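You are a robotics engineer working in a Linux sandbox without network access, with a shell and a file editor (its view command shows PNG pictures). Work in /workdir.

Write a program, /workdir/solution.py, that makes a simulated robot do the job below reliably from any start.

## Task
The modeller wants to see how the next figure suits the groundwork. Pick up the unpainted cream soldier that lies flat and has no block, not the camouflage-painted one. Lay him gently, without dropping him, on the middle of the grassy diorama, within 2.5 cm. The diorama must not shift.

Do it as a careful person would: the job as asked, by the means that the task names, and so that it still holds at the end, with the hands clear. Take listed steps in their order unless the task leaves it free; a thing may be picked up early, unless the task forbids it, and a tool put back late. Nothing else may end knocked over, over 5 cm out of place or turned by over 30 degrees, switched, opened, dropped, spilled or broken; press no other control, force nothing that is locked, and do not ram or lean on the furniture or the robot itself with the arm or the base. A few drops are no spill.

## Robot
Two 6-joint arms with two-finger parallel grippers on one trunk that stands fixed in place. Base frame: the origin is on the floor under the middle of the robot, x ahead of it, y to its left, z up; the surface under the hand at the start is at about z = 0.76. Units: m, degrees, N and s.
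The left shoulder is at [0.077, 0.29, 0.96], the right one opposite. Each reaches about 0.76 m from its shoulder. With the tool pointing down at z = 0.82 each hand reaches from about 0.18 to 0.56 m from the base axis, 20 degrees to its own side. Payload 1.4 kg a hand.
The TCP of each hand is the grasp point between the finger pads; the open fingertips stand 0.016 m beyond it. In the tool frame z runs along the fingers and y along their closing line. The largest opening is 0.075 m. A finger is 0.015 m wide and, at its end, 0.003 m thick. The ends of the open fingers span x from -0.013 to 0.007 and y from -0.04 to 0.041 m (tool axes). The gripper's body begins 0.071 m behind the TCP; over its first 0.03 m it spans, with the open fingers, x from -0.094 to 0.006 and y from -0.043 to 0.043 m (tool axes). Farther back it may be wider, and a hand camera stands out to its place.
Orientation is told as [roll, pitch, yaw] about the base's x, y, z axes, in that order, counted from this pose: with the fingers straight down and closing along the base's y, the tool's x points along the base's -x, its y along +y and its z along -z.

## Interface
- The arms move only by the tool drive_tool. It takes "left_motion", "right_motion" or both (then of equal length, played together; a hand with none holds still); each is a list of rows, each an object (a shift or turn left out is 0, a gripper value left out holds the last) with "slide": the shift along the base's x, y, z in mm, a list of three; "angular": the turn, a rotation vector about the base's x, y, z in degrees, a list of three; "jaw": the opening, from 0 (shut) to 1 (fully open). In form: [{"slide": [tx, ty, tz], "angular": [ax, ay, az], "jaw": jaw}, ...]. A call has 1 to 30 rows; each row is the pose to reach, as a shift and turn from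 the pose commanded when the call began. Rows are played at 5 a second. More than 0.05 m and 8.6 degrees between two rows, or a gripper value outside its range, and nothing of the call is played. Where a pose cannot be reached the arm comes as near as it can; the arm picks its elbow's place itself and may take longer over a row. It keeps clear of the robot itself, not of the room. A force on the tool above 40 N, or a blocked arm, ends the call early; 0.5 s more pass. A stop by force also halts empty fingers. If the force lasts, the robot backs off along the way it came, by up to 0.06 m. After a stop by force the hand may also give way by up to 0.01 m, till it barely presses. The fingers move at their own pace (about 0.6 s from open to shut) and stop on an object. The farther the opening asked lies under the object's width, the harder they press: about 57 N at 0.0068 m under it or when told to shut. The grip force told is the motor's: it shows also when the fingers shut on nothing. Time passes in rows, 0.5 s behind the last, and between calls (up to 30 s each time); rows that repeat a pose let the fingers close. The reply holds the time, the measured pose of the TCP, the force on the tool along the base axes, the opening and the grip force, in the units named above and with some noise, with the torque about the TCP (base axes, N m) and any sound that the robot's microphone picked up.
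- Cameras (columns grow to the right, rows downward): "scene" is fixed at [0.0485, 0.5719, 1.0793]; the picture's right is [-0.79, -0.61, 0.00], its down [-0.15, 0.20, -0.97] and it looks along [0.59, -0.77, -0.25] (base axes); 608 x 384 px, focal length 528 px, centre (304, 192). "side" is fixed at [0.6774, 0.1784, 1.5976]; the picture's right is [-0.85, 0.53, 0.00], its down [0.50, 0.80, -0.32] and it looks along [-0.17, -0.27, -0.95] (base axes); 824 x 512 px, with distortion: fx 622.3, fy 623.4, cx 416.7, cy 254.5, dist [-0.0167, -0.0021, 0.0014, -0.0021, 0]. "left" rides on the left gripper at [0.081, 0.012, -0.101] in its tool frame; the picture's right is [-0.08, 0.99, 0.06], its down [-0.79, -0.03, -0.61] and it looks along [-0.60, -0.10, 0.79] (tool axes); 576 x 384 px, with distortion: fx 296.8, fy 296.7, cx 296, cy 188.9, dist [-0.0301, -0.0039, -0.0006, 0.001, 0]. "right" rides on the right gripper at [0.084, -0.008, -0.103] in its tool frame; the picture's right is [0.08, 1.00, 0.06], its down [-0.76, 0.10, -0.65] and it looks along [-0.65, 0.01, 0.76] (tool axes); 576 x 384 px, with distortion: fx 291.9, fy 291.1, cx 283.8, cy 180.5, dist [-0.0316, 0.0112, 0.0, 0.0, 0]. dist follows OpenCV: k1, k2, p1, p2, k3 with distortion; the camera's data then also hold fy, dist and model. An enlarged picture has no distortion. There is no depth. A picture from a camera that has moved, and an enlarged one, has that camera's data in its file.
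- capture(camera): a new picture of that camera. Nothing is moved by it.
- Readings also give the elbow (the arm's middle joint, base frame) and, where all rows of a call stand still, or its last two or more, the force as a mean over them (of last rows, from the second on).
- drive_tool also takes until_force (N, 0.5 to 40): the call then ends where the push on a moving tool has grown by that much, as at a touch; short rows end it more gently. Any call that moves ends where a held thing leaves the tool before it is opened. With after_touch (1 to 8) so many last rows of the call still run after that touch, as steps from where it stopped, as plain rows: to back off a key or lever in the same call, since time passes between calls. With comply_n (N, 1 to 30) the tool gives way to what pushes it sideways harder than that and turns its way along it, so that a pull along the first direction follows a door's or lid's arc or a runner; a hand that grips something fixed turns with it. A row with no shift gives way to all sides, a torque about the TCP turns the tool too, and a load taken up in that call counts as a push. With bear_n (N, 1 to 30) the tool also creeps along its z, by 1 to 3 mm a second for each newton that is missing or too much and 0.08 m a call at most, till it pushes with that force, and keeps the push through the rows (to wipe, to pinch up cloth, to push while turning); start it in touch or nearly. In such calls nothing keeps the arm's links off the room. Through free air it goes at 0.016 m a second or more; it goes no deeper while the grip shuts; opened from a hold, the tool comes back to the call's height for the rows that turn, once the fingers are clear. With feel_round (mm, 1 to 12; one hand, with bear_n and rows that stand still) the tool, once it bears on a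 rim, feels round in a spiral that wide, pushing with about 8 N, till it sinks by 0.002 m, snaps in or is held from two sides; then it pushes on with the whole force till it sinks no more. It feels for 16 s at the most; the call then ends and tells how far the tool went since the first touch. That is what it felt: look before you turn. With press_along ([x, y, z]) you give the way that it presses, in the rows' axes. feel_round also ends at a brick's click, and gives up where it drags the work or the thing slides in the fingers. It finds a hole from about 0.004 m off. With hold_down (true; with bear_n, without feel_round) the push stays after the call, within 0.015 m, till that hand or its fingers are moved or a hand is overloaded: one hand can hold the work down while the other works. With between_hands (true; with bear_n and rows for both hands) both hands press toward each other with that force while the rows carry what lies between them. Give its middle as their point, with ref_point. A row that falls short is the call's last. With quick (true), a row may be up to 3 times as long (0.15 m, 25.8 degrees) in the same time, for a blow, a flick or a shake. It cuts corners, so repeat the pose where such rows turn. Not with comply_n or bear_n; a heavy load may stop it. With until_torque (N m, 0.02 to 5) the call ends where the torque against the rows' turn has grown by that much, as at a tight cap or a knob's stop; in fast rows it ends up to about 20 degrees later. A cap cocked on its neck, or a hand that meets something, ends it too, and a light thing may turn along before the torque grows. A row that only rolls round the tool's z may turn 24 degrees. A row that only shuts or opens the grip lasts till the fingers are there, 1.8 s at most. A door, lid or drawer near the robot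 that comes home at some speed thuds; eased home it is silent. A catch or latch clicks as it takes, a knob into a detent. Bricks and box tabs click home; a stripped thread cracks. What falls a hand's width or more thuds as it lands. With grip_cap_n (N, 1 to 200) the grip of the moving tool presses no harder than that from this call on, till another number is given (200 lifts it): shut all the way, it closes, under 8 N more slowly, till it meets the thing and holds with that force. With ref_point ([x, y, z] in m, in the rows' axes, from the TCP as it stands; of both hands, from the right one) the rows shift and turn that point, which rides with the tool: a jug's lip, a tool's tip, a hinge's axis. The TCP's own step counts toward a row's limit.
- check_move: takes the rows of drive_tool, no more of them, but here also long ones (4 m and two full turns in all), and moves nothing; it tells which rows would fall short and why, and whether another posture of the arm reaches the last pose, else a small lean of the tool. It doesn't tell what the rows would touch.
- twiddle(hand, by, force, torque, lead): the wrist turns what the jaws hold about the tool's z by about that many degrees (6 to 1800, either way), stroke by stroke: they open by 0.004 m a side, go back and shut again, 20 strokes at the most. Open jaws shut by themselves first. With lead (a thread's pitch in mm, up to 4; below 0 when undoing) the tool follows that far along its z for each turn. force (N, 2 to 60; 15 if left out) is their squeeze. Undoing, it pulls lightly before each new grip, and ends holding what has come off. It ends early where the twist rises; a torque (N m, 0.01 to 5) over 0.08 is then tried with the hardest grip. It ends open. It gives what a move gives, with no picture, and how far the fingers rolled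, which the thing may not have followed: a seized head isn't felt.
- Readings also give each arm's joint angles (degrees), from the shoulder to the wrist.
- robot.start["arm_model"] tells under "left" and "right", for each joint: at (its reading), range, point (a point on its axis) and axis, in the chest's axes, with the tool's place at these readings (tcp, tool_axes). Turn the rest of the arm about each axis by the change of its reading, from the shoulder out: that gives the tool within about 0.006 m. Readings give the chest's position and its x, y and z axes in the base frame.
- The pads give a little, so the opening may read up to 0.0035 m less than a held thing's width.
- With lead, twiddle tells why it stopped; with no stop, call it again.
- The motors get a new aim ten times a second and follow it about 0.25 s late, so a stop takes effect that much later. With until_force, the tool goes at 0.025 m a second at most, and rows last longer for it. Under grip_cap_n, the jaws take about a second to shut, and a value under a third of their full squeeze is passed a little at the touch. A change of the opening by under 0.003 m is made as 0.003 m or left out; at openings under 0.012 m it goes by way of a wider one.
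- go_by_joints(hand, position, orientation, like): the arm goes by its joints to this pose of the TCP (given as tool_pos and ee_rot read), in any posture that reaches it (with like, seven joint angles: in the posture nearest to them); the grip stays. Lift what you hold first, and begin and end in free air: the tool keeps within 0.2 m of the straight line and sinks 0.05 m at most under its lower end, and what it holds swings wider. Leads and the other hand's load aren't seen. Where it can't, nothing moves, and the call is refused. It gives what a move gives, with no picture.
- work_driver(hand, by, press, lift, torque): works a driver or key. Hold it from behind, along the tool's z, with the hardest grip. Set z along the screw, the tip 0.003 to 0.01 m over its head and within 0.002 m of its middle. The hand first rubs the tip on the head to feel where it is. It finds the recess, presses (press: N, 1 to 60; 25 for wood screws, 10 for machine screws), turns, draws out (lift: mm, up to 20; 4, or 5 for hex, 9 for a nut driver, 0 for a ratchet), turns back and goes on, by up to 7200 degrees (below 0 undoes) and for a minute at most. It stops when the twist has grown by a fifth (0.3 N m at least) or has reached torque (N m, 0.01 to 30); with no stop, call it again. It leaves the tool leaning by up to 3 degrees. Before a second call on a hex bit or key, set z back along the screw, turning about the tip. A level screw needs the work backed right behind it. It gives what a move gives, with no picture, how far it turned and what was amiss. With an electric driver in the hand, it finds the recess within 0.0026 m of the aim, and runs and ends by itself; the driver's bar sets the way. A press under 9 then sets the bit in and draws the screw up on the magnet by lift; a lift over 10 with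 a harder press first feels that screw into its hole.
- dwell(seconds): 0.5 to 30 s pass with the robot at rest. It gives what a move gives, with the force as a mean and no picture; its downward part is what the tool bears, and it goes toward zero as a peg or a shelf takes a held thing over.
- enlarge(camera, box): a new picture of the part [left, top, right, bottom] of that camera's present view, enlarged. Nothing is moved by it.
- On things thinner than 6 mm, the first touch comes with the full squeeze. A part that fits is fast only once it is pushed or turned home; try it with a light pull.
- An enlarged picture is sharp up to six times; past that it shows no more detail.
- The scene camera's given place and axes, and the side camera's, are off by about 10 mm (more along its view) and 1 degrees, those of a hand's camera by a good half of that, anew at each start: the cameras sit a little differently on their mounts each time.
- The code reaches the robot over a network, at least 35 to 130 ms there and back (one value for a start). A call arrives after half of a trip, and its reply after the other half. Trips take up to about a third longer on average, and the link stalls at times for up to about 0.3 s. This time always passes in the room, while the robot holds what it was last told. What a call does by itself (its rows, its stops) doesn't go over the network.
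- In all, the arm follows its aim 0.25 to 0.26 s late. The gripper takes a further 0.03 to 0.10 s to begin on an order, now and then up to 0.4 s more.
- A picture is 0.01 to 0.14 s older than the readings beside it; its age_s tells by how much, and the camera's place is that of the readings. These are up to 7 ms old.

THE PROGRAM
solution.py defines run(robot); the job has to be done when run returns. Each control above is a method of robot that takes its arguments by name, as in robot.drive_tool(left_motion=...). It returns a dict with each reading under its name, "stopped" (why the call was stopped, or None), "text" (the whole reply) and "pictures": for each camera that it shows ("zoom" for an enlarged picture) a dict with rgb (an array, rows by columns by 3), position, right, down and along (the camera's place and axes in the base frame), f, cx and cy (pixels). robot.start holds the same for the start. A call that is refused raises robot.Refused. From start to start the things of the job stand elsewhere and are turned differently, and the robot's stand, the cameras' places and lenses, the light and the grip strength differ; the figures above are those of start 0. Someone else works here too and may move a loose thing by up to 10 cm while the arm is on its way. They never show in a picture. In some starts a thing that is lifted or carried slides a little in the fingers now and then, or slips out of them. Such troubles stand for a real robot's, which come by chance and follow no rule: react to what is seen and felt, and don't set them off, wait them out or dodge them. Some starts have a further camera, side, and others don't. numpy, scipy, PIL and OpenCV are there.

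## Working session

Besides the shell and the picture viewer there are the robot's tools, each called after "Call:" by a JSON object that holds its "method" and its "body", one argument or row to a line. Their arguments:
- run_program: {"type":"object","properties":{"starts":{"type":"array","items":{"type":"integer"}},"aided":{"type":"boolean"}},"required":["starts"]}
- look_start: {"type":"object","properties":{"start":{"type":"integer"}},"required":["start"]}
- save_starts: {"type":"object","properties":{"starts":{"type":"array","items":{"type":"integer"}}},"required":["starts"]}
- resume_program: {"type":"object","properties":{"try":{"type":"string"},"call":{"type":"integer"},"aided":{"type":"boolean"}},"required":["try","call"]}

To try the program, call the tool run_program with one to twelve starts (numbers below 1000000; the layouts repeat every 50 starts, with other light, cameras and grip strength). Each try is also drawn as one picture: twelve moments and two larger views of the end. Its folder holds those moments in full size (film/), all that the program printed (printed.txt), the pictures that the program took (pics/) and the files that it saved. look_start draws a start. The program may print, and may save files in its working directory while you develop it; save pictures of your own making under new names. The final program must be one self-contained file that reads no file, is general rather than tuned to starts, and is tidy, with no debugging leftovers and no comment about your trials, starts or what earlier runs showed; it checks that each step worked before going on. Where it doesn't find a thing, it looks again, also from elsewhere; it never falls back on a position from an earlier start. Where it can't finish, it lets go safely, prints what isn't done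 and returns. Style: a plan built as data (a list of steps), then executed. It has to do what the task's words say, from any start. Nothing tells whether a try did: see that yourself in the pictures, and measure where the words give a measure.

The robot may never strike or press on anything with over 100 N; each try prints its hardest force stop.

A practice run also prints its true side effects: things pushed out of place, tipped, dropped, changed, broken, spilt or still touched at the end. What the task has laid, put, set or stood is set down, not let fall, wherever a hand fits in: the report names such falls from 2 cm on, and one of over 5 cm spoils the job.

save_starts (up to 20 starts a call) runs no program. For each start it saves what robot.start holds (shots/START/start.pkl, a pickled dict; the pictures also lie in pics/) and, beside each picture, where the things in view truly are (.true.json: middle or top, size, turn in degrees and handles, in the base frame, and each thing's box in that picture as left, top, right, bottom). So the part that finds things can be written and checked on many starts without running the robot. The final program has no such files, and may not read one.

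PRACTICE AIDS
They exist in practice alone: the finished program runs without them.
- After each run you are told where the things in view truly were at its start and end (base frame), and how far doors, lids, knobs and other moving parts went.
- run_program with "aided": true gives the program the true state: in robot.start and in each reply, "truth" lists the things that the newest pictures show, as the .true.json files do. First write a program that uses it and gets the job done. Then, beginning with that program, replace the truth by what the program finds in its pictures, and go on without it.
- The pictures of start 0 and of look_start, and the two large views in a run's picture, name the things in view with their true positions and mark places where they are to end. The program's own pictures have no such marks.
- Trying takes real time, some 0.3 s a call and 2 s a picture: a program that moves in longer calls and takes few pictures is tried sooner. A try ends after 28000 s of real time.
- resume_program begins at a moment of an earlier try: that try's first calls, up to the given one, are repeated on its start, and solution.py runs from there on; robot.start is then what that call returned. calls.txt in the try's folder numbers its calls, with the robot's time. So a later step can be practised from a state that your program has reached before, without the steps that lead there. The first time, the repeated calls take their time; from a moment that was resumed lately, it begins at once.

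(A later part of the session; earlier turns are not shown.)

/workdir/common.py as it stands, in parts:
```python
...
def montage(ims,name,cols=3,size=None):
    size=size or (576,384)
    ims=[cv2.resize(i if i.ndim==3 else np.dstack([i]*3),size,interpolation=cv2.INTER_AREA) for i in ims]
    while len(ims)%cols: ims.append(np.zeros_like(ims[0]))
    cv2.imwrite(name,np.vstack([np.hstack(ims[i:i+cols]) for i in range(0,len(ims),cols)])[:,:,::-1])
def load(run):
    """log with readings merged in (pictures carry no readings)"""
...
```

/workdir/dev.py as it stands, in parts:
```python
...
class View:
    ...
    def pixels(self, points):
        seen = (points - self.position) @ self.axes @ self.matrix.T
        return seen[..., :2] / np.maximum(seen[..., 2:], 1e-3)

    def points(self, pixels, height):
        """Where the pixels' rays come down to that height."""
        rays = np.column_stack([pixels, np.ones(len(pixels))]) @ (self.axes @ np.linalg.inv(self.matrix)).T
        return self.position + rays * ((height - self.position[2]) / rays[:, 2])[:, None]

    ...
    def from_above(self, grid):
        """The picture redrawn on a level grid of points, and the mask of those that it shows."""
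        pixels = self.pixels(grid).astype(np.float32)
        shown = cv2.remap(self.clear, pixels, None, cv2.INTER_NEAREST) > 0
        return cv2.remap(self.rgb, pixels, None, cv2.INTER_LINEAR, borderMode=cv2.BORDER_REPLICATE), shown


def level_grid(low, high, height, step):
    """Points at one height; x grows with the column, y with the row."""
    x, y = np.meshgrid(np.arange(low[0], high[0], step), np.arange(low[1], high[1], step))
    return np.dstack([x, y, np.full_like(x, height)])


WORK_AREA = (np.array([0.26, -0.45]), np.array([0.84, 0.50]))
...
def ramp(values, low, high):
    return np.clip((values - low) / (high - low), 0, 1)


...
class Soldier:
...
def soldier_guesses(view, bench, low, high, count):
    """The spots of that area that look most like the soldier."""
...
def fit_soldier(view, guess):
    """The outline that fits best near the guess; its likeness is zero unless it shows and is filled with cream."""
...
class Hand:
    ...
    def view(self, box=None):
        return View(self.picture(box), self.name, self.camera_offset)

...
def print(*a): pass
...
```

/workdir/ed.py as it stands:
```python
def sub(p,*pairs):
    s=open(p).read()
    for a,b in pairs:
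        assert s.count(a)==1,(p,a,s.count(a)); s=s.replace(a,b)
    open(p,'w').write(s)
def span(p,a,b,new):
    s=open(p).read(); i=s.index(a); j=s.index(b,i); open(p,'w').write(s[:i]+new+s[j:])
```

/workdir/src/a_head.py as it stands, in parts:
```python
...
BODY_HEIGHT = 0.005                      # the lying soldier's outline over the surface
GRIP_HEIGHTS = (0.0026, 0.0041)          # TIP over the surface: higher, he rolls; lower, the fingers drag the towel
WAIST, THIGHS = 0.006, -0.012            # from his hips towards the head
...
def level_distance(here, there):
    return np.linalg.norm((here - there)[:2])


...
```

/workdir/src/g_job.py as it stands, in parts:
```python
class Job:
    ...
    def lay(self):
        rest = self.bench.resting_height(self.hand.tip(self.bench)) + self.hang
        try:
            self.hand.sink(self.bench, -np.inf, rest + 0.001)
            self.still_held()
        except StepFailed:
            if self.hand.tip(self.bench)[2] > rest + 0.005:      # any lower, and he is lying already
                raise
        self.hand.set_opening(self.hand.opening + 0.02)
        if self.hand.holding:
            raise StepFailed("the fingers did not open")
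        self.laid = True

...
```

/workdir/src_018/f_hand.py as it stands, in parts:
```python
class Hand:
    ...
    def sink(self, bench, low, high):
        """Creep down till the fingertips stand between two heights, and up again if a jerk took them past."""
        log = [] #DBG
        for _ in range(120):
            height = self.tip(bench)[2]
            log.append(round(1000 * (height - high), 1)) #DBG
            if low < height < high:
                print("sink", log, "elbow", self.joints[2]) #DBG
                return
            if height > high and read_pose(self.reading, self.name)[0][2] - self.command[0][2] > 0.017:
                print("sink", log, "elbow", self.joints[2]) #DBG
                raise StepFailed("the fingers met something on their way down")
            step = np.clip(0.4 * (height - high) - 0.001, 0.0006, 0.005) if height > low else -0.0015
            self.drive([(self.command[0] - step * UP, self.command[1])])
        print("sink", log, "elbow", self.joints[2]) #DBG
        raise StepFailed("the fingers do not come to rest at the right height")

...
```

```bash
cd /workdir && python - <<'E'
from ed import *
sub('src/a_head.py',('GRIP_HEIGHTS = (0.0026, 0.0041)  ','GRIP_HEIGHTS = (0.001, 0.0037)   '))
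sub('src/f_hand.py',
 ('''"""Creep down till the fingertips stand between two heights, and up again if a jerk took them past."""
''','''"""Creep down till the fingertips stand between two heights; come from above again if a jerk took them past."""
        too_low = False
'''),
 ('''            if low < height < high:
''','''            too_low = height < (high if too_low else low)
            if height < high and not too_low:
'''),
 ("step = np.clip(0.4 * (height - high) - 0.001, 0.0006, 0.005) if height > low else -0.0015",
  "step = -0.003 if too_low else np.clip(0.4 * (height - high) - 0.001, 0.0006, 0.005)"))
sub('src/g_job.py',('self.hand.opening + 0.02)','self.hand.opening + 0.014)'))
E
./mk.sh; cat mkset.py; cat t_sol.py | head -40; cat t_surv.py; cat common.py; ls runs | grep 019
```

```text
import sys
from t_surv import *
from multiprocessing import Pool
cv2.setNumThreads(1)
def one(d):
    out=[]
    try: S=surveys(d)
    except Exception as e: print(d,e); return out
    for n,(st,V) in enumerate(S):
        if n>3 and n<len(S)-1 and len(V)<=8 and not any(v.full for v in V[2:]): continue
        B=Bench({h:Arm(st,h) for h in HANDS}); B.add(V[0]); B.add(V[1])
        D=find_diorama(V[0],B.height)
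        if not D: continue
        B.pin_diorama(D,V[0]); B.add(V[2])
        for k,v in enumerate(V):
            if k>2 and v.full:
                if v.truth['unpainted figurine']['centre'][2]>B.height+.03: break
                B.add(v)
            elif k>2: v.set_twist(V[v.hand=='right'].twist)
            T=v.truth; f=T['unpainted figurine']; c=np.array(f['centre'])+(B.diorama.middle-T['grassy diorama']['centre'])*[1,1,0]; c[2]=B.ground(c)[0]
            if k==2: continue
            b=Bench(None); b.unknowns=B.unknowns.copy(); b.diorama=Diorama(B.diorama.middle,B.diorama.yaw)
            import copy; w=copy.copy(v); w.marks=w.looks=w.truth=None
            out.append(dict(run=d[5:8]+'_'+d[14:],n=n,kind='wide' if k<2 else 'close' if v.full else 'zoom',view=w,bench=b,at=c,yaw=f['yaw']+90))
    return out
if __name__=='__main__':
    with Pool(4) as p: R=sum(p.map(one,sorted(sum([glob.glob(f'runs/{a}_*') for a in sys.argv[1:]],[]))),[])
    pickle.dump(R,open('set.pkl','wb')); print(len(R))
from common import *; from dev import *; import time,sys
np.set_printoptions(suppress=True,linewidth=200,precision=1)
ALL=pickle.load(open('all.pkl','rb'))
ims=[]
for s,(B,V) in ALL.items():
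    for k in sys.argv[1:]:
        v=V[k]; t=v.truth.get('unpainted figurine') or V['after' if 'end' in k else 'fig_right'].truth['unpainted figurine']; c=np.array(t['centre'])
        t0=time.time()
        lo,hi=(WORK_AREA if k in('survey_right','survey_left','end_left') else (c-.15,c+.15))
        G=soldier_guesses(v,B,lo,hi,3); t1=time.time()
        print(s,k,'%.1fs'%(t1-t0),end='')
        for g in G:
            f=fit_soldier(v,g); ok=np.linalg.norm((f.hips-c)[:2])<.025
            print(' |','**' if ok else '','%.2f %.2f c%.2f'%(g.likeness,f.dbg[3],f.dbg[2]),end='')
            if ok: print(' yaw %.0f f%d s%.2f'%(f.yaw-t['yaw']-90,f.face,f.size),end='')
            if not ok and f.likeness<.6: continue
            im=cv2.resize(f.dbg[0],(240,150)); m=cv2.resize(f.dbg[1],(240,150))>.5; im[m&~ndimage.binary_erosion(m)]=255,0,0
            cv2.putText(im,'%.2f'%f.likeness,(2,20),0,.7,(255,0,255),2); ims.append(im)
        print(' %.1fs'%(time.time()-t1))
montage(ims,'v/a.png',7,(200,125))
import sys,glob,os
from common import *; from dev import *
np.set_printoptions(suppress=True,linewidth=220,precision=1)
def views(d):
    st,C=pickle.load(open(d+'/calls.pkl','rb')); last={}; T={t['name']:t for t in st.get('truth',[])}; P=[]
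    for i,(n,kw,r) in enumerate(C,1):
        T={**T,**{t['name']:t for t in r.get('truth',[])}}
        if n=='drive_tool': last['left' if 'left_motion' in kw else 'right']=r
        elif n=='enlarge': P.append((i,kw['camera'],kw['box'],{**last[kw['camera']],'pictures':r['pictures']},T))
    off={h:camera_offset(h,*[p[3] for p in P if p[1]==h and p[2]==FINGER_BOX][-2:]) for h in HANDS}; V=[]
    for i,h,box,r,T in P:
        if box!=FINGER_BOX: v=View(r,h,off[h]); v.i,v.full,v.truth=i,box==[0,0,576,384],T; V.append(v)
    return st,V
def surveys(d):
    st,V=views(d); k=[n for n in range(len(V)-1) if V[n].full and V[n+1].full and V[n].hand=='left' and V[n+1].hand=='right' and V[n+1].i==V[n].i+1]
    return [(st,V[a:b]) for a,b in zip(k,k[1:]+[len(V)])]
if __name__=='__main__':
  ims=[]
  for d in sorted(glob.glob(f'runs/{sys.argv[1]}_*')):
    S=surveys(d)
    for st,V in (S[0],S[-1] if '216' not in d else S[1]):
        B=Bench({h:Arm(st,h) for h in HANDS}); B.add(V[0]); B.add(V[1]); D=find_diorama(V[0],B.height); B.pin_diorama(D,V[0]); B.add(V[2]); B.add(V[3])
        T=V[3].truth; f=np.array(T['unpainted figurine']['centre']); tr=np.array(T['grassy diorama']['centre'])-f
        so=most_alike(fit_soldier(V[3],g) for g in soldier_guesses(V[3],B,f-.08,f+.08,2))
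        print(d[-3:],'dz %.1f'%((B.height-T['blue paper towel']['centre'][2])*1000),'sol',(so.middle-f)[:2]*1000,end=' ')
        for v in V[:3]:
            D=find_diorama(v,B.height)
            print('|',None if D is None else ((D.middle-so.middle-tr)[:2]*1000,round(float(D.stats[0]),2),round(float(getattr(D,'scale',1)),3)),end=' ')
            if D and v is V[2]:
                im,e,dep=D.dbg; im=im.copy(); im[abs(dep)<.001]=255,0,0; y,x=np.unravel_index(dep.argmax(),dep.shape); y,x=map(int,ndimage.center_of_mass(dep>0))
                c=lambda a: np.pad(a,((90,90),(90,90),(0,0)))[y:y+180,x:x+180]
                ims.append(np.hstack([c(im),c(np.dstack([np.uint8(127+127*e)]*3))]))
        print()
  montage(ims,'v/a.png',4,(400,200))
import json,glob,pickle,numpy as np
def truth(s):
    T={}
    for f in glob.glob(f'shots/{s}/pics/*.true.json'):
        for t in json.load(open(f))['things']: T[t['name']]=t
    return T
def start(s): return pickle.load(open(f'shots/{s}/start.pkl','rb'))
import cv2
def montage(ims,name,cols=3,size=None):
    size=size or (576,384)
    ims=[cv2.resize(i if i.ndim==3 else np.dstack([i]*3),size,interpolation=cv2.INTER_AREA) for i in ims]
    while len(ims)%cols: ims.append(np.zeros_like(ims[0]))
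    cv2.imwrite(name,np.vstack([np.hstack(ims[i:i+cols]) for i in range(0,len(ims),cols)])[:,:,::-1])
def load(run):
    """log with readings merged in (pictures carry no readings)"""
    from scipy.spatial.transform import Rotation as Rot
    L=pickle.load(open(f'runs/{run}/log.pkl','rb')); M=pickle.load(open(f'runs/{run}/moves.pkl','rb'))
    st=L[0][1]; R=lambda r,h: Rot.from_euler('xyz',r[h+'_ee_rot'],degrees=True).as_matrix()
    loc={h:R(st,h).T@(st['pictures'][h]['position']-st[h+'_tool_pos']) for h in('left','right')}
    out={'start':st}; i0=0
    for k,r in L[1:]:
        p=r['pictures']['zoom']['position']
        c=[(np.linalg.norm(m[3][h+'_tool_pos']+R(m[3],h)@loc[h]-p),i,h) for i,m in enumerate(M) for h in loc if i>=i0 and (not k.startswith('open') or m[3][h+'_opening']>.07)]
        if k=='touch': c=[x for x in c if M[x[1]][3][x[2]+'_opening']>.03]
        d,i,h=min([x for x in c if x[0]<min(c)[0]+.0004],key=lambda x:x[1]); i0=i
        out[k]={**M[i][3],**r,'hand':h}
    return out
019_start402
019_start404
019_start406
019_start408
019_start410
019_start418
019_start422
019_start428
```

```bash
cd /workdir && nproc && free -g | head -2 && time python mkset.py 012 019 022 2>&1 | tail -3 && cat > t_like.py <<'E'
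import sys
from common import *; from dev import *
from multiprocessing import Pool
cv2.setNumThreads(1)
R=pickle.load(open('set.pkl','rb'))
def one(k):
    r=R[k]; v,b,c=r['view'],r['bench'],r['at']
    px=v.pixels(c); vis=(px>25).all() and (px<np.array(v.rgb.shape[1::-1])-25).all()
    if r['kind']=='wide': G=soldier_guesses(v,b,*WORK_AREA,6)
    else:
        m=c if vis else v.points(np.array([v.rgb.shape[1::-1]])/2,b.height)[0]
        G=soldier_guesses(v,b,m-.07,m+.07,2)
    F=[fit_soldier(v,g) for g in G]; ok=lambda f: level_distance(f.hips,c)<.018
    t=fit_soldier(v,Soldier(c,r['yaw'],1)) if vis else None
    return dict(vis=vis,seeded=t if t and ok(t) else None,raw=t,found=max([f.likeness for f in F if ok(f)],default=-1),false=max([f for f in F if level_distance(f.hips,c)>.03],key=lambda f:f.likeness,default=None))
if __name__=='__main__':
    with Pool(4) as p: O=p.map(one,range(len(R)),4)
    pickle.dump(O,open('like.pkl','wb'))
    key=None
    for r,o in zip(R,O):
        if (r['run'],r['n'])!=key: key=(r['run'],r['n']); print('\n%s/%d'%key,end=' ')
        print('%s:%s/%s/%s'%(r['kind'][0],'%.0f'%(100*o['seeded'].likeness) if o['seeded'] else '-','%.0f'%(100*o['found']) if o['found']>=0 else '-','%.0f'%(100*o['false'].likeness) if o['false'] else '-'),end=' ')
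E
time python t_like.py
```

```text
2
               total        used        free      shared  buff/cache   available
Mem:               3           0           3           0           0           3
445
Still running in the background as job /tmp/bash_jobs.1000/31dde8c34025 (pid 6693).
real	3m15.971s
user	5m52.102s
sys	0m29.148s
```

```bash
cd /workdir && free -m; ls -la set.pkl; ps aux | grep t_like | head; cat /tmp/bash_jobs.1000/31dde8c34025/stderr
```

```text
               total        used        free      shared  buff/cache   available
Mem:            3984        1049        2737          13         430        2934
Swap:              0           0           0
-rw-r--r-- 1 agent agent 395054073 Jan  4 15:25 set.pkl
agent     6745  0.0  0.0   4320  2640 ?        S    15:31   0:00 grep t_like

real	3m15.971s
user	5m52.102s
sys	0m29.148s
```

```bash
cat /tmp/bash_jobs.1000/31dde8c34025/stdout | tail -n +5 | paste - - | cut -c1-260
```

```text
	012_324/0 w:79/79/61 w:80/80/65 z:81/81/46 c:84/84/42 c:60/85/41 c:64/85/44 
012_324/1 w:46/-/61 w:44/-/68 z:-/-/63 z:-/-/65 z:-/-/65 z:-/-/61 z:0/0/34 	012_324/2 w:70/70/62 w:-/-/69 z:69/69/41 z:-/-/65 z:-/-/66 z:-/-/65 z:-/-/63 
012_324/3 w:51/-/65 w:46/-/69 z:-/-/69 c:-/-/- 	012_324/6 w:0/72/61 w:43/-/66 z:0/70/35 c:54/-/55 
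012_327/0 w:-/80/59 w:84/84/60 z:-/81/53 c:84/84/57 c:83/83/39 c:82/82/49 	012_327/1 w:38/-/57 w:38/-/61 z:-/-/60 z:-/-/60 z:-/-/55 z:-/-/57 z:-/-/50 
012_327/2 w:39/-/62 w:39/-/63 z:-/-/62 z:-/-/62 z:-/-/60 z:-/-/62 z:-/-/52 	012_327/3 w:41/-/64 w:0/-/64 z:-/-/62 z:-/-/62 z:0/-/37 z:-/-/60 z:-/-/57 
012_327/7 w:39/-/58 w:38/-/61 z:-/-/59 z:-/-/60 z:-/-/56 z:-/-/55 z:-/-/55 	012_329/0 w:74/74/74 w:80/80/65 z:80/80/60 c:85/85/36 c:85/85/40 
012_329/1 w:47/-/63 w:44/-/61 z:-/-/66 z:-/-/52 z:-/-/58 z:-/-/62 z:-/-/62 	012_329/2 w:0/-/69 w:36/-/75 z:-/-/65 z:-/-/68 z:-/-/62 z:-/-/56 z:-/-/62 
012_329/3 w:48/-/66 w:45/-/67 z:-/-/68 z:-/-/63 z:-/-/0 z:-/-/64 z:-/-/63 	012_329/5 w:50/-/70 w:40/-/66 z:-/-/73 c:-/-/48 
012_329/6 w:45/-/63 w:39/-/65 z:-/-/62 z:-/-/63 z:-/-/57 z:-/-/57 z:-/-/0 	012_334/0 w:79/79/66 w:82/82/65 z:76/85/53 c:85/86/0 c:85/85/54 
012_334/1 w:46/-/62 w:42/-/66 z:-/-/66 z:-/-/62 z:-/-/63 z:-/-/58 z:43/-/59 	012_334/2 w:44/-/68 w:39/-/65 z:-/-/70 z:-/-/61 z:-/-/47 z:-/-/55 z:45/-/56 
012_334/3 w:40/-/64 w:42/-/67 z:-/-/68 z:-/-/68 z:-/-/63 z:-/-/58 z:-/-/67 	012_334/7 w:45/-/64 w:42/-/69 z:-/-/69 z:-/-/63 z:-/-/62 z:-/-/62 z:-/-/58 
019_402/0 w:75/75/64 w:82/82/62 z:75/82/56 c:81/81/58 c:83/83/42 c:83/83/42 	019_402/1 w:83/83/72 w:76/76/58 z:88/88/39 c:87/87/39 c:88/88/0 
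019_402/2 w:83/83/73 w:76/76/62 z:86/86/- 	019_404/0 w:79/79/63 w:82/82/60 z:82/82/52 c:85/85/28 c:85/85/27 
019_404/1 w:34/-/63 w:50/-/61 z:-/-/62 z:-/-/58 z:-/-/57 z:-/-/57 z:-/-/50 	019_404/2 w:34/-/63 w:36/-/69 z:-/-/78 z:-/-/62 z:-/-/55 z:-/-/57 z:-/-/57 
019_404/3 w:0/-/65 w:58/-/67 z:-/-/66 z:-/-/66 z:-/-/63 z:-/-/71 z:-/-/57 	019_404/5 w:32/-/60 w:58/-/76 z:-/-/73 
019_406/0 w:73/78/54 w:84/84/58 z:82/84/45 c:87/87/53 c:86/86/51 	019_406/1 w:-/-/77 w:55/-/64 z:-/-/63 
019_406/2 w:-/-/77 w:56/-/59 z:-/-/67 z:-/-/69 z:-/-/59 z:-/-/56 z:-/-/49 	019_406/3 w:-/-/61 w:47/-/60 z:-/-/62 z:-/-/55 z:-/-/62 z:-/-/54 z:60/48/31 
019_406/5 w:-/-/54 w:55/-/61 z:-/-/66 z:-/-/62 z:-/-/60 z:-/-/57 z:-/-/50 	019_408/0 w:76/76/60 w:81/81/74 z:81/81/17 c:86/86/41 c:84/84/40 
019_408/1 w:75/75/60 w:79/79/65 z:79/79/- c:85/85/41 c:84/84/42 	019_408/2 w:82/82/60 w:86/86/64 z:88/88/- 
019_410/0 w:77/77/64 w:83/83/64 z:61/83/47 c:86/86/61 c:87/86/49 c:86/86/44 	019_410/1 w:70/70/64 w:69/69/65 z:72/72/35 c:69/69/53 c:67/67/0 
019_410/2 w:70/70/64 w:69/69/66 z:71/71/0 c:70/70/54 c:66/66/0 	019_410/3 w:70/70/64 w:70/70/64 z:69/69/45 z:70/70/0 c:70/70/51 c:66/66/0 c:66/66/0 
019_410/4 w:70/70/64 w:69/69/64 z:71/71/0 c:67/67/0 c:64/64/58 	019_410/5 w:69/69/64 w:67/68/65 z:71/71/0 c:67/67/0 c:64/64/0 
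019_410/6 w:69/69/64 w:68/68/65 z:70/71/0 c:68/68/0 c:64/64/69 	019_418/0 w:80/80/61 w:85/85/65 z:76/85/46 c:87/87/47 c:61/87/55 c:61/86/56 
019_418/1 w:66/65/60 w:85/85/66 z:67/87/36 c:81/81/31 c:64/81/0 	019_418/2 w:84/84/61 w:85/85/62 z:87/87/- 
019_422/0 w:77/77/60 w:80/80/62 z:81/81/59 c:85/85/0 c:77/85/40 	019_422/1 w:29/-/59 w:65/-/64 z:-/-/61 z:-/-/58 z:-/-/58 z:62/85/- z:-/-/56 
019_422/2 w:49/49/62 w:59/-/68 z:-/-/68 z:-/-/63 z:-/-/63 z:-/-/66 z:65/-/33 	019_422/3 w:26/-/65 w:54/-/66 z:-/-/66 z:-/-/62 z:-/-/63 z:-/-/63 z:-/-/39 
019_422/6 w:24/-/63 w:57/-/65 z:-/-/64 z:-/-/64 z:56/17/- z:-/-/63 z:72/29/24 	019_428/0 w:78/78/61 w:83/83/61 z:83/83/47 c:86/86/59 c:86/86/55 c:75/86/34 
019_428/1 w:71/71/63 w:67/67/75 z:-/-/76 z:71/71/0 c:66/67/61 c:65/65/0 c:65/65/0 	019_428/2 w:70/70/64 w:65/65/77 z:-/-/0 z:68/69/0 z:61/61/45 z:-/-/62 z:-/-/57 
019_428/3 w:58/-/66 w:66/66/68 z:-/-/64 z:68/68/54 z:-/-/0 z:-/-/64 z:-/-/62 	019_428/6 w:0/-/68 w:66/66/67 z:0/-/0 z:-/-/64 z:68/68/0 z:-/-/64 z:-/-/62 
022_450/0 w:-/77/60 w:76/81/62 z:44/83/56 c:62/86/0 c:58/83/36 	022_450/1 w:74/78/60 w:80/80/60 z:60/83/57 c:85/85/0 c:59/83/38 
022_450/2 w:83/83/61 w:81/81/67 z:84/84/- 	022_453/0 w:80/80/60 w:82/82/63 z:82/82/37 c:84/84/56 c:84/84/41 
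022_453/1 w:86/86/60 w:78/78/59 z:87/87/- 	022_458/0 w:-/77/66 w:82/82/62 z:81/81/0 c:86/86/50 c:83/83/48 
022_458/1 w:82/82/66 w:85/85/61 z:87/87/- 	022_460/0 w:77/77/62 w:83/83/58 z:60/83/47 c:85/85/46 c:85/85/58 c:85/85/45 
022_460/1 w:80/80/64 w:85/85/66 z:86/86/- 	022_463/0 w:81/81/63 w:82/82/61 z:76/84/57 c:79/86/44 c:78/86/42 
022_463/1 w:81/81/60 w:81/81/63 z:55/83/34 c:82/82/33 c:81/81/40 	022_463/2 w:85/85/57 w:76/76/63 z:68/85/- 
022_464/0 w:78/78/63 w:81/81/62 z:60/83/61 c:85/85/57 c:86/86/43 c:86/86/42 	022_464/1 w:80/80/63 w:83/83/61 z:83/83/- 
022_466/0 w:78/78/60 w:82/82/62 z:82/82/55 c:84/85/54 c:85/85/51 	022_466/1 w:80/80/62 w:80/70/62 z:79/79/- 
022_470/0 w:22/68/62 w:80/80/66 z:42/81/0 c:84/84/43 c:63/83/37 	022_470/1 w:81/81/76 w:85/85/65 z:86/86/- 
022_478/0 w:79/79/63 w:82/82/70 z:84/84/63 c:87/87/64 c:86/86/44 	022_478/1 w:83/83/63 w:85/86/63 z:86/86/- 
022_483/0 w:74/74/63 w:79/79/63 z:80/80/61 c:83/83/56 c:85/85/41 	022_483/1 w:80/80/62 w:80/80/61 z:82/82/- 
022_492/0 w:79/79/63 w:83/83/64 z:76/84/68 c:87/87/38 c:85/85/40 c:85/85/41 	022_492/1 w:84/84/64 w:82/82/64 z:83/83/- 
022_500/0 w:74/77/70 w:80/80/65 z:75/85/56 c:86/86/62 c:74/83/50 	022_500/1 w:85/85/59 w:83/83/66 z:86/86/- 
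```

```bash
cd /workdir && cat > t_hard.py <<'E'
from common import *; from dev import *
R=pickle.load(open('set.pkl','rb')); O=pickle.load(open('like.pkl','rb')); ims=[]
def crop(v,c,txt):
    g=level_grid(c-.055,c+.055,c[2]+BODY_HEIGHT,.0005); im=v.from_above(g)[0].copy(); cv2.putText(im,txt,(2,14),0,.45,(255,0,255),1); return im
seen={}
for r,o in zip(R,O):
    if o['vis'] and o['found']<.7:
        k=(r['run'],r['kind']); seen[k]=seen.get(k,0)+1
        if seen[k]<=2: ims.append(crop(r['view'],r['at'],'%s/%d %s'%(r['run'],r['n'],r['kind'])))
print(len(ims)); montage(ims[:40],'v/a.png',8,(200,200))
F=sorted([(o['false'].likeness,k) for k,o in enumerate(O) if o['false'] and R[k]['kind']!='wide'],reverse=True)[:16]
montage([crop(R[k]['view'],O[k]['false'].hips,'%s %s %.2f'%(R[k]['run'],R[k]['kind'],l)) for l,k in F],'v/b.png',8,(200,200))
E
python t_hard.py
```

```text
38
```

View /workdir/v/a.png

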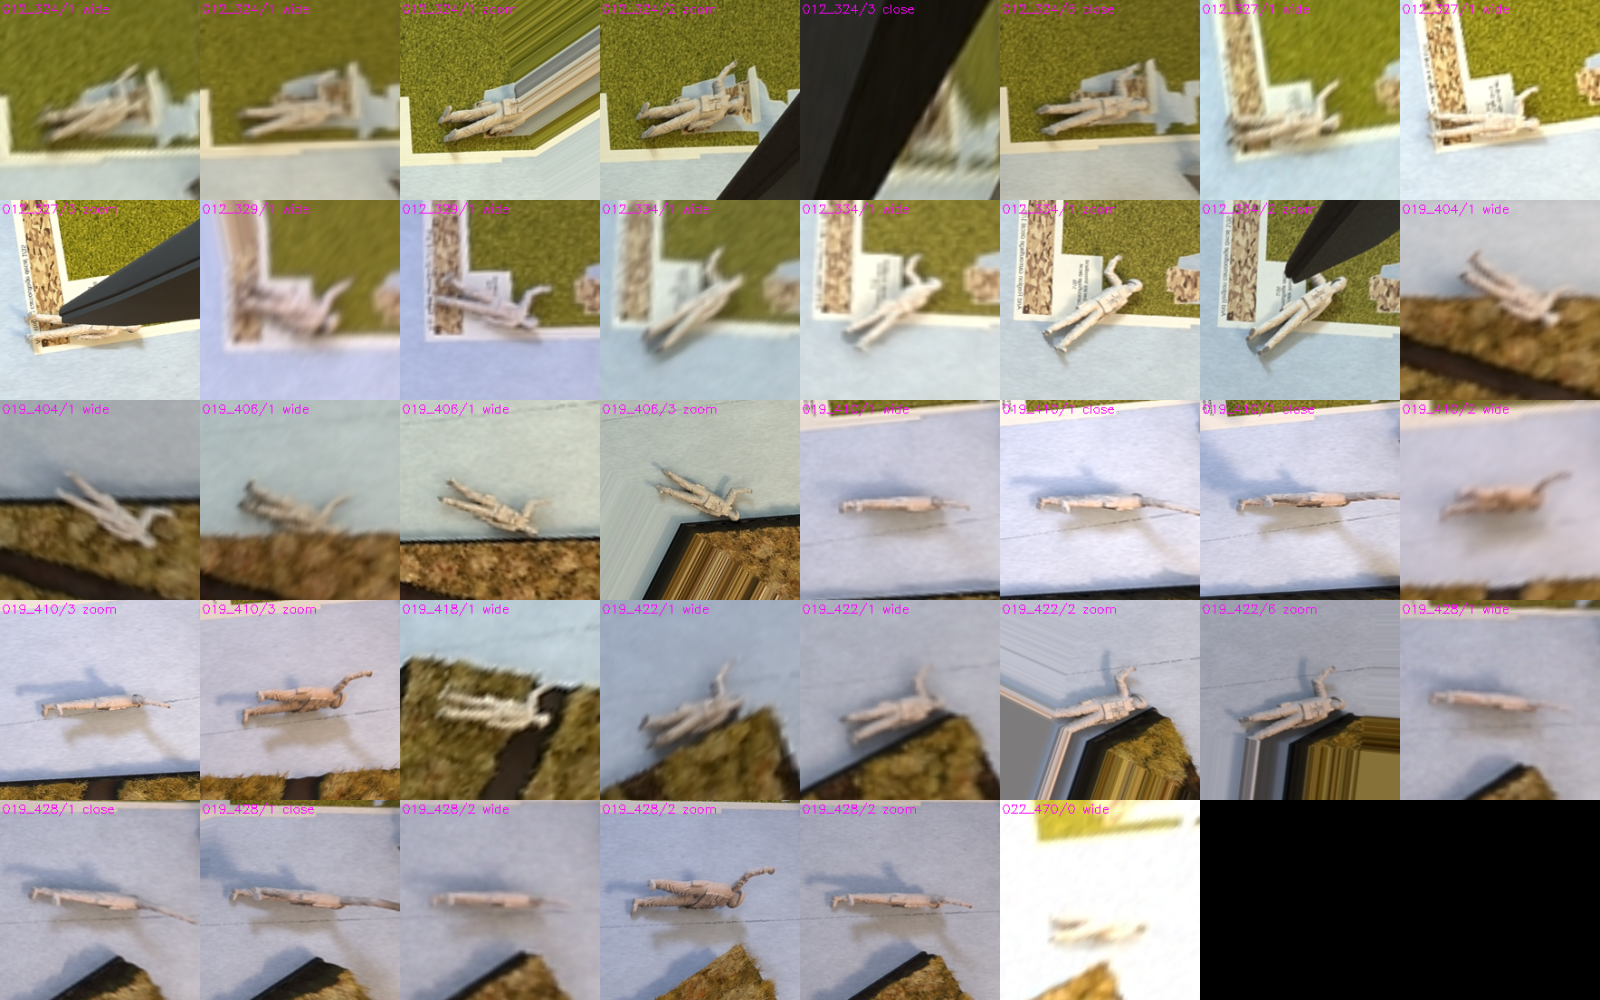

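View /workdir/v/b.png

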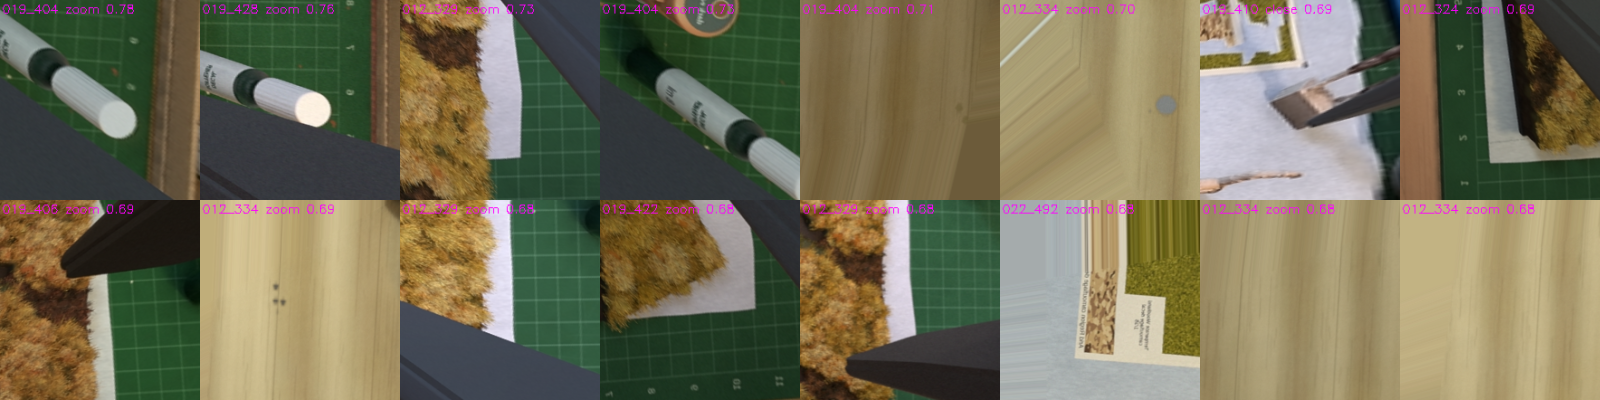

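```bash
cd /workdir && cat > t_cue.py <<'E'
from common import *; from dev import *
R=pickle.load(open('set.pkl','rb')); O=pickle.load(open('like.pkl','rb')); ims=[]; seen={}; keep=[]
def cue(image,view):
    red, green, blue = cv2.split(np.log(image.astype(np.float32) + 20))
    s=np.log(view.rgb[::4,::4].reshape(-1,3)+20.); white=np.percentile(s.min(axis=1),99)
    pale=s[s[:,2]>white-.35]; tw=np.percentile(pale[:,0]-pale[:,2],30)
    w=red-blue-tw
    return ramp(w,.06,.2)*ramp(-w,-.85,-.55)*ramp(blue-white,-1.2,-.8)
for k,(r,o) in enumerate(zip(R,O)):
    key=(r['run'],r['kind']); hard=o['vis'] and o['found']<.7
    if hard or (o['vis'] and r['kind']=='zoom' and r['run'][:3]=='022' and k%3==0):
        seen[key]=seen.get(key,0)+1
        if seen[key]<=1:
            c=r['at']; g=level_grid(c-.055,c+.055,c[2]+BODY_HEIGHT,.0004); im=cv2.pyrDown(r['view'].from_above(g)[0])
            ims.append(np.hstack([im,np.dstack([np.uint8(255*cue(im,r['view']))]*3)]))
montage(ims[:25],'v/a.png',5,(320,160))
E
python t_cue.py
```

```text
(no output)
```

View /workdir/v/a.png

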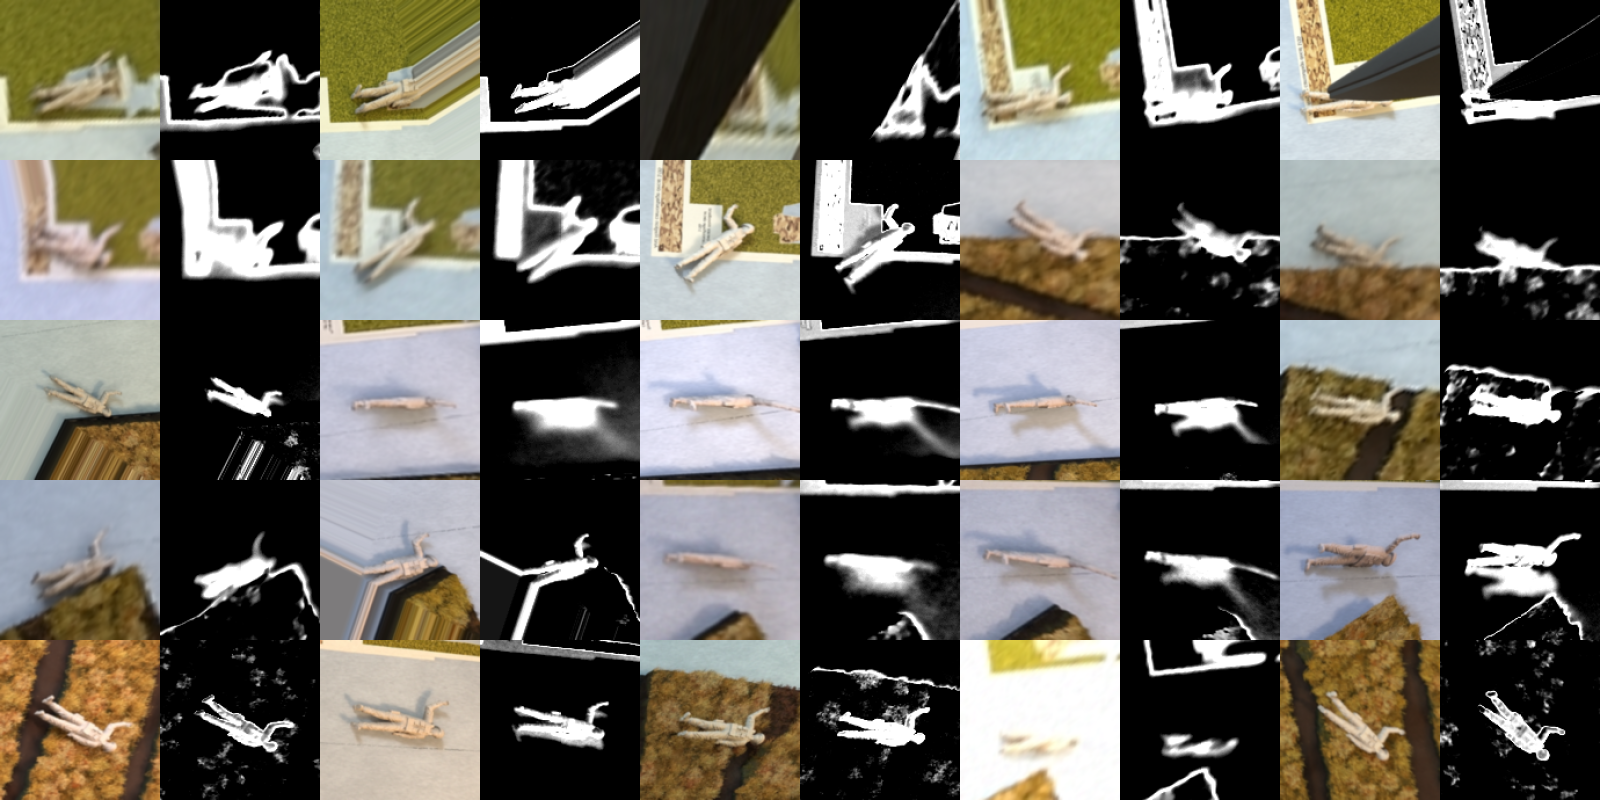

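```bash
cd /workdir && python - <<'E'
from ed import *
sub('t_cue.py',("    return ramp(w,.06,.2)*","    tg=np.median((pale[:,0]-pale[:,1])[pale[:,0]-pale[:,2]<=tw+.02]); return ramp(red-green-tg,.02,.22)*"))
E
python t_cue.py
```

```text
(no output)
```

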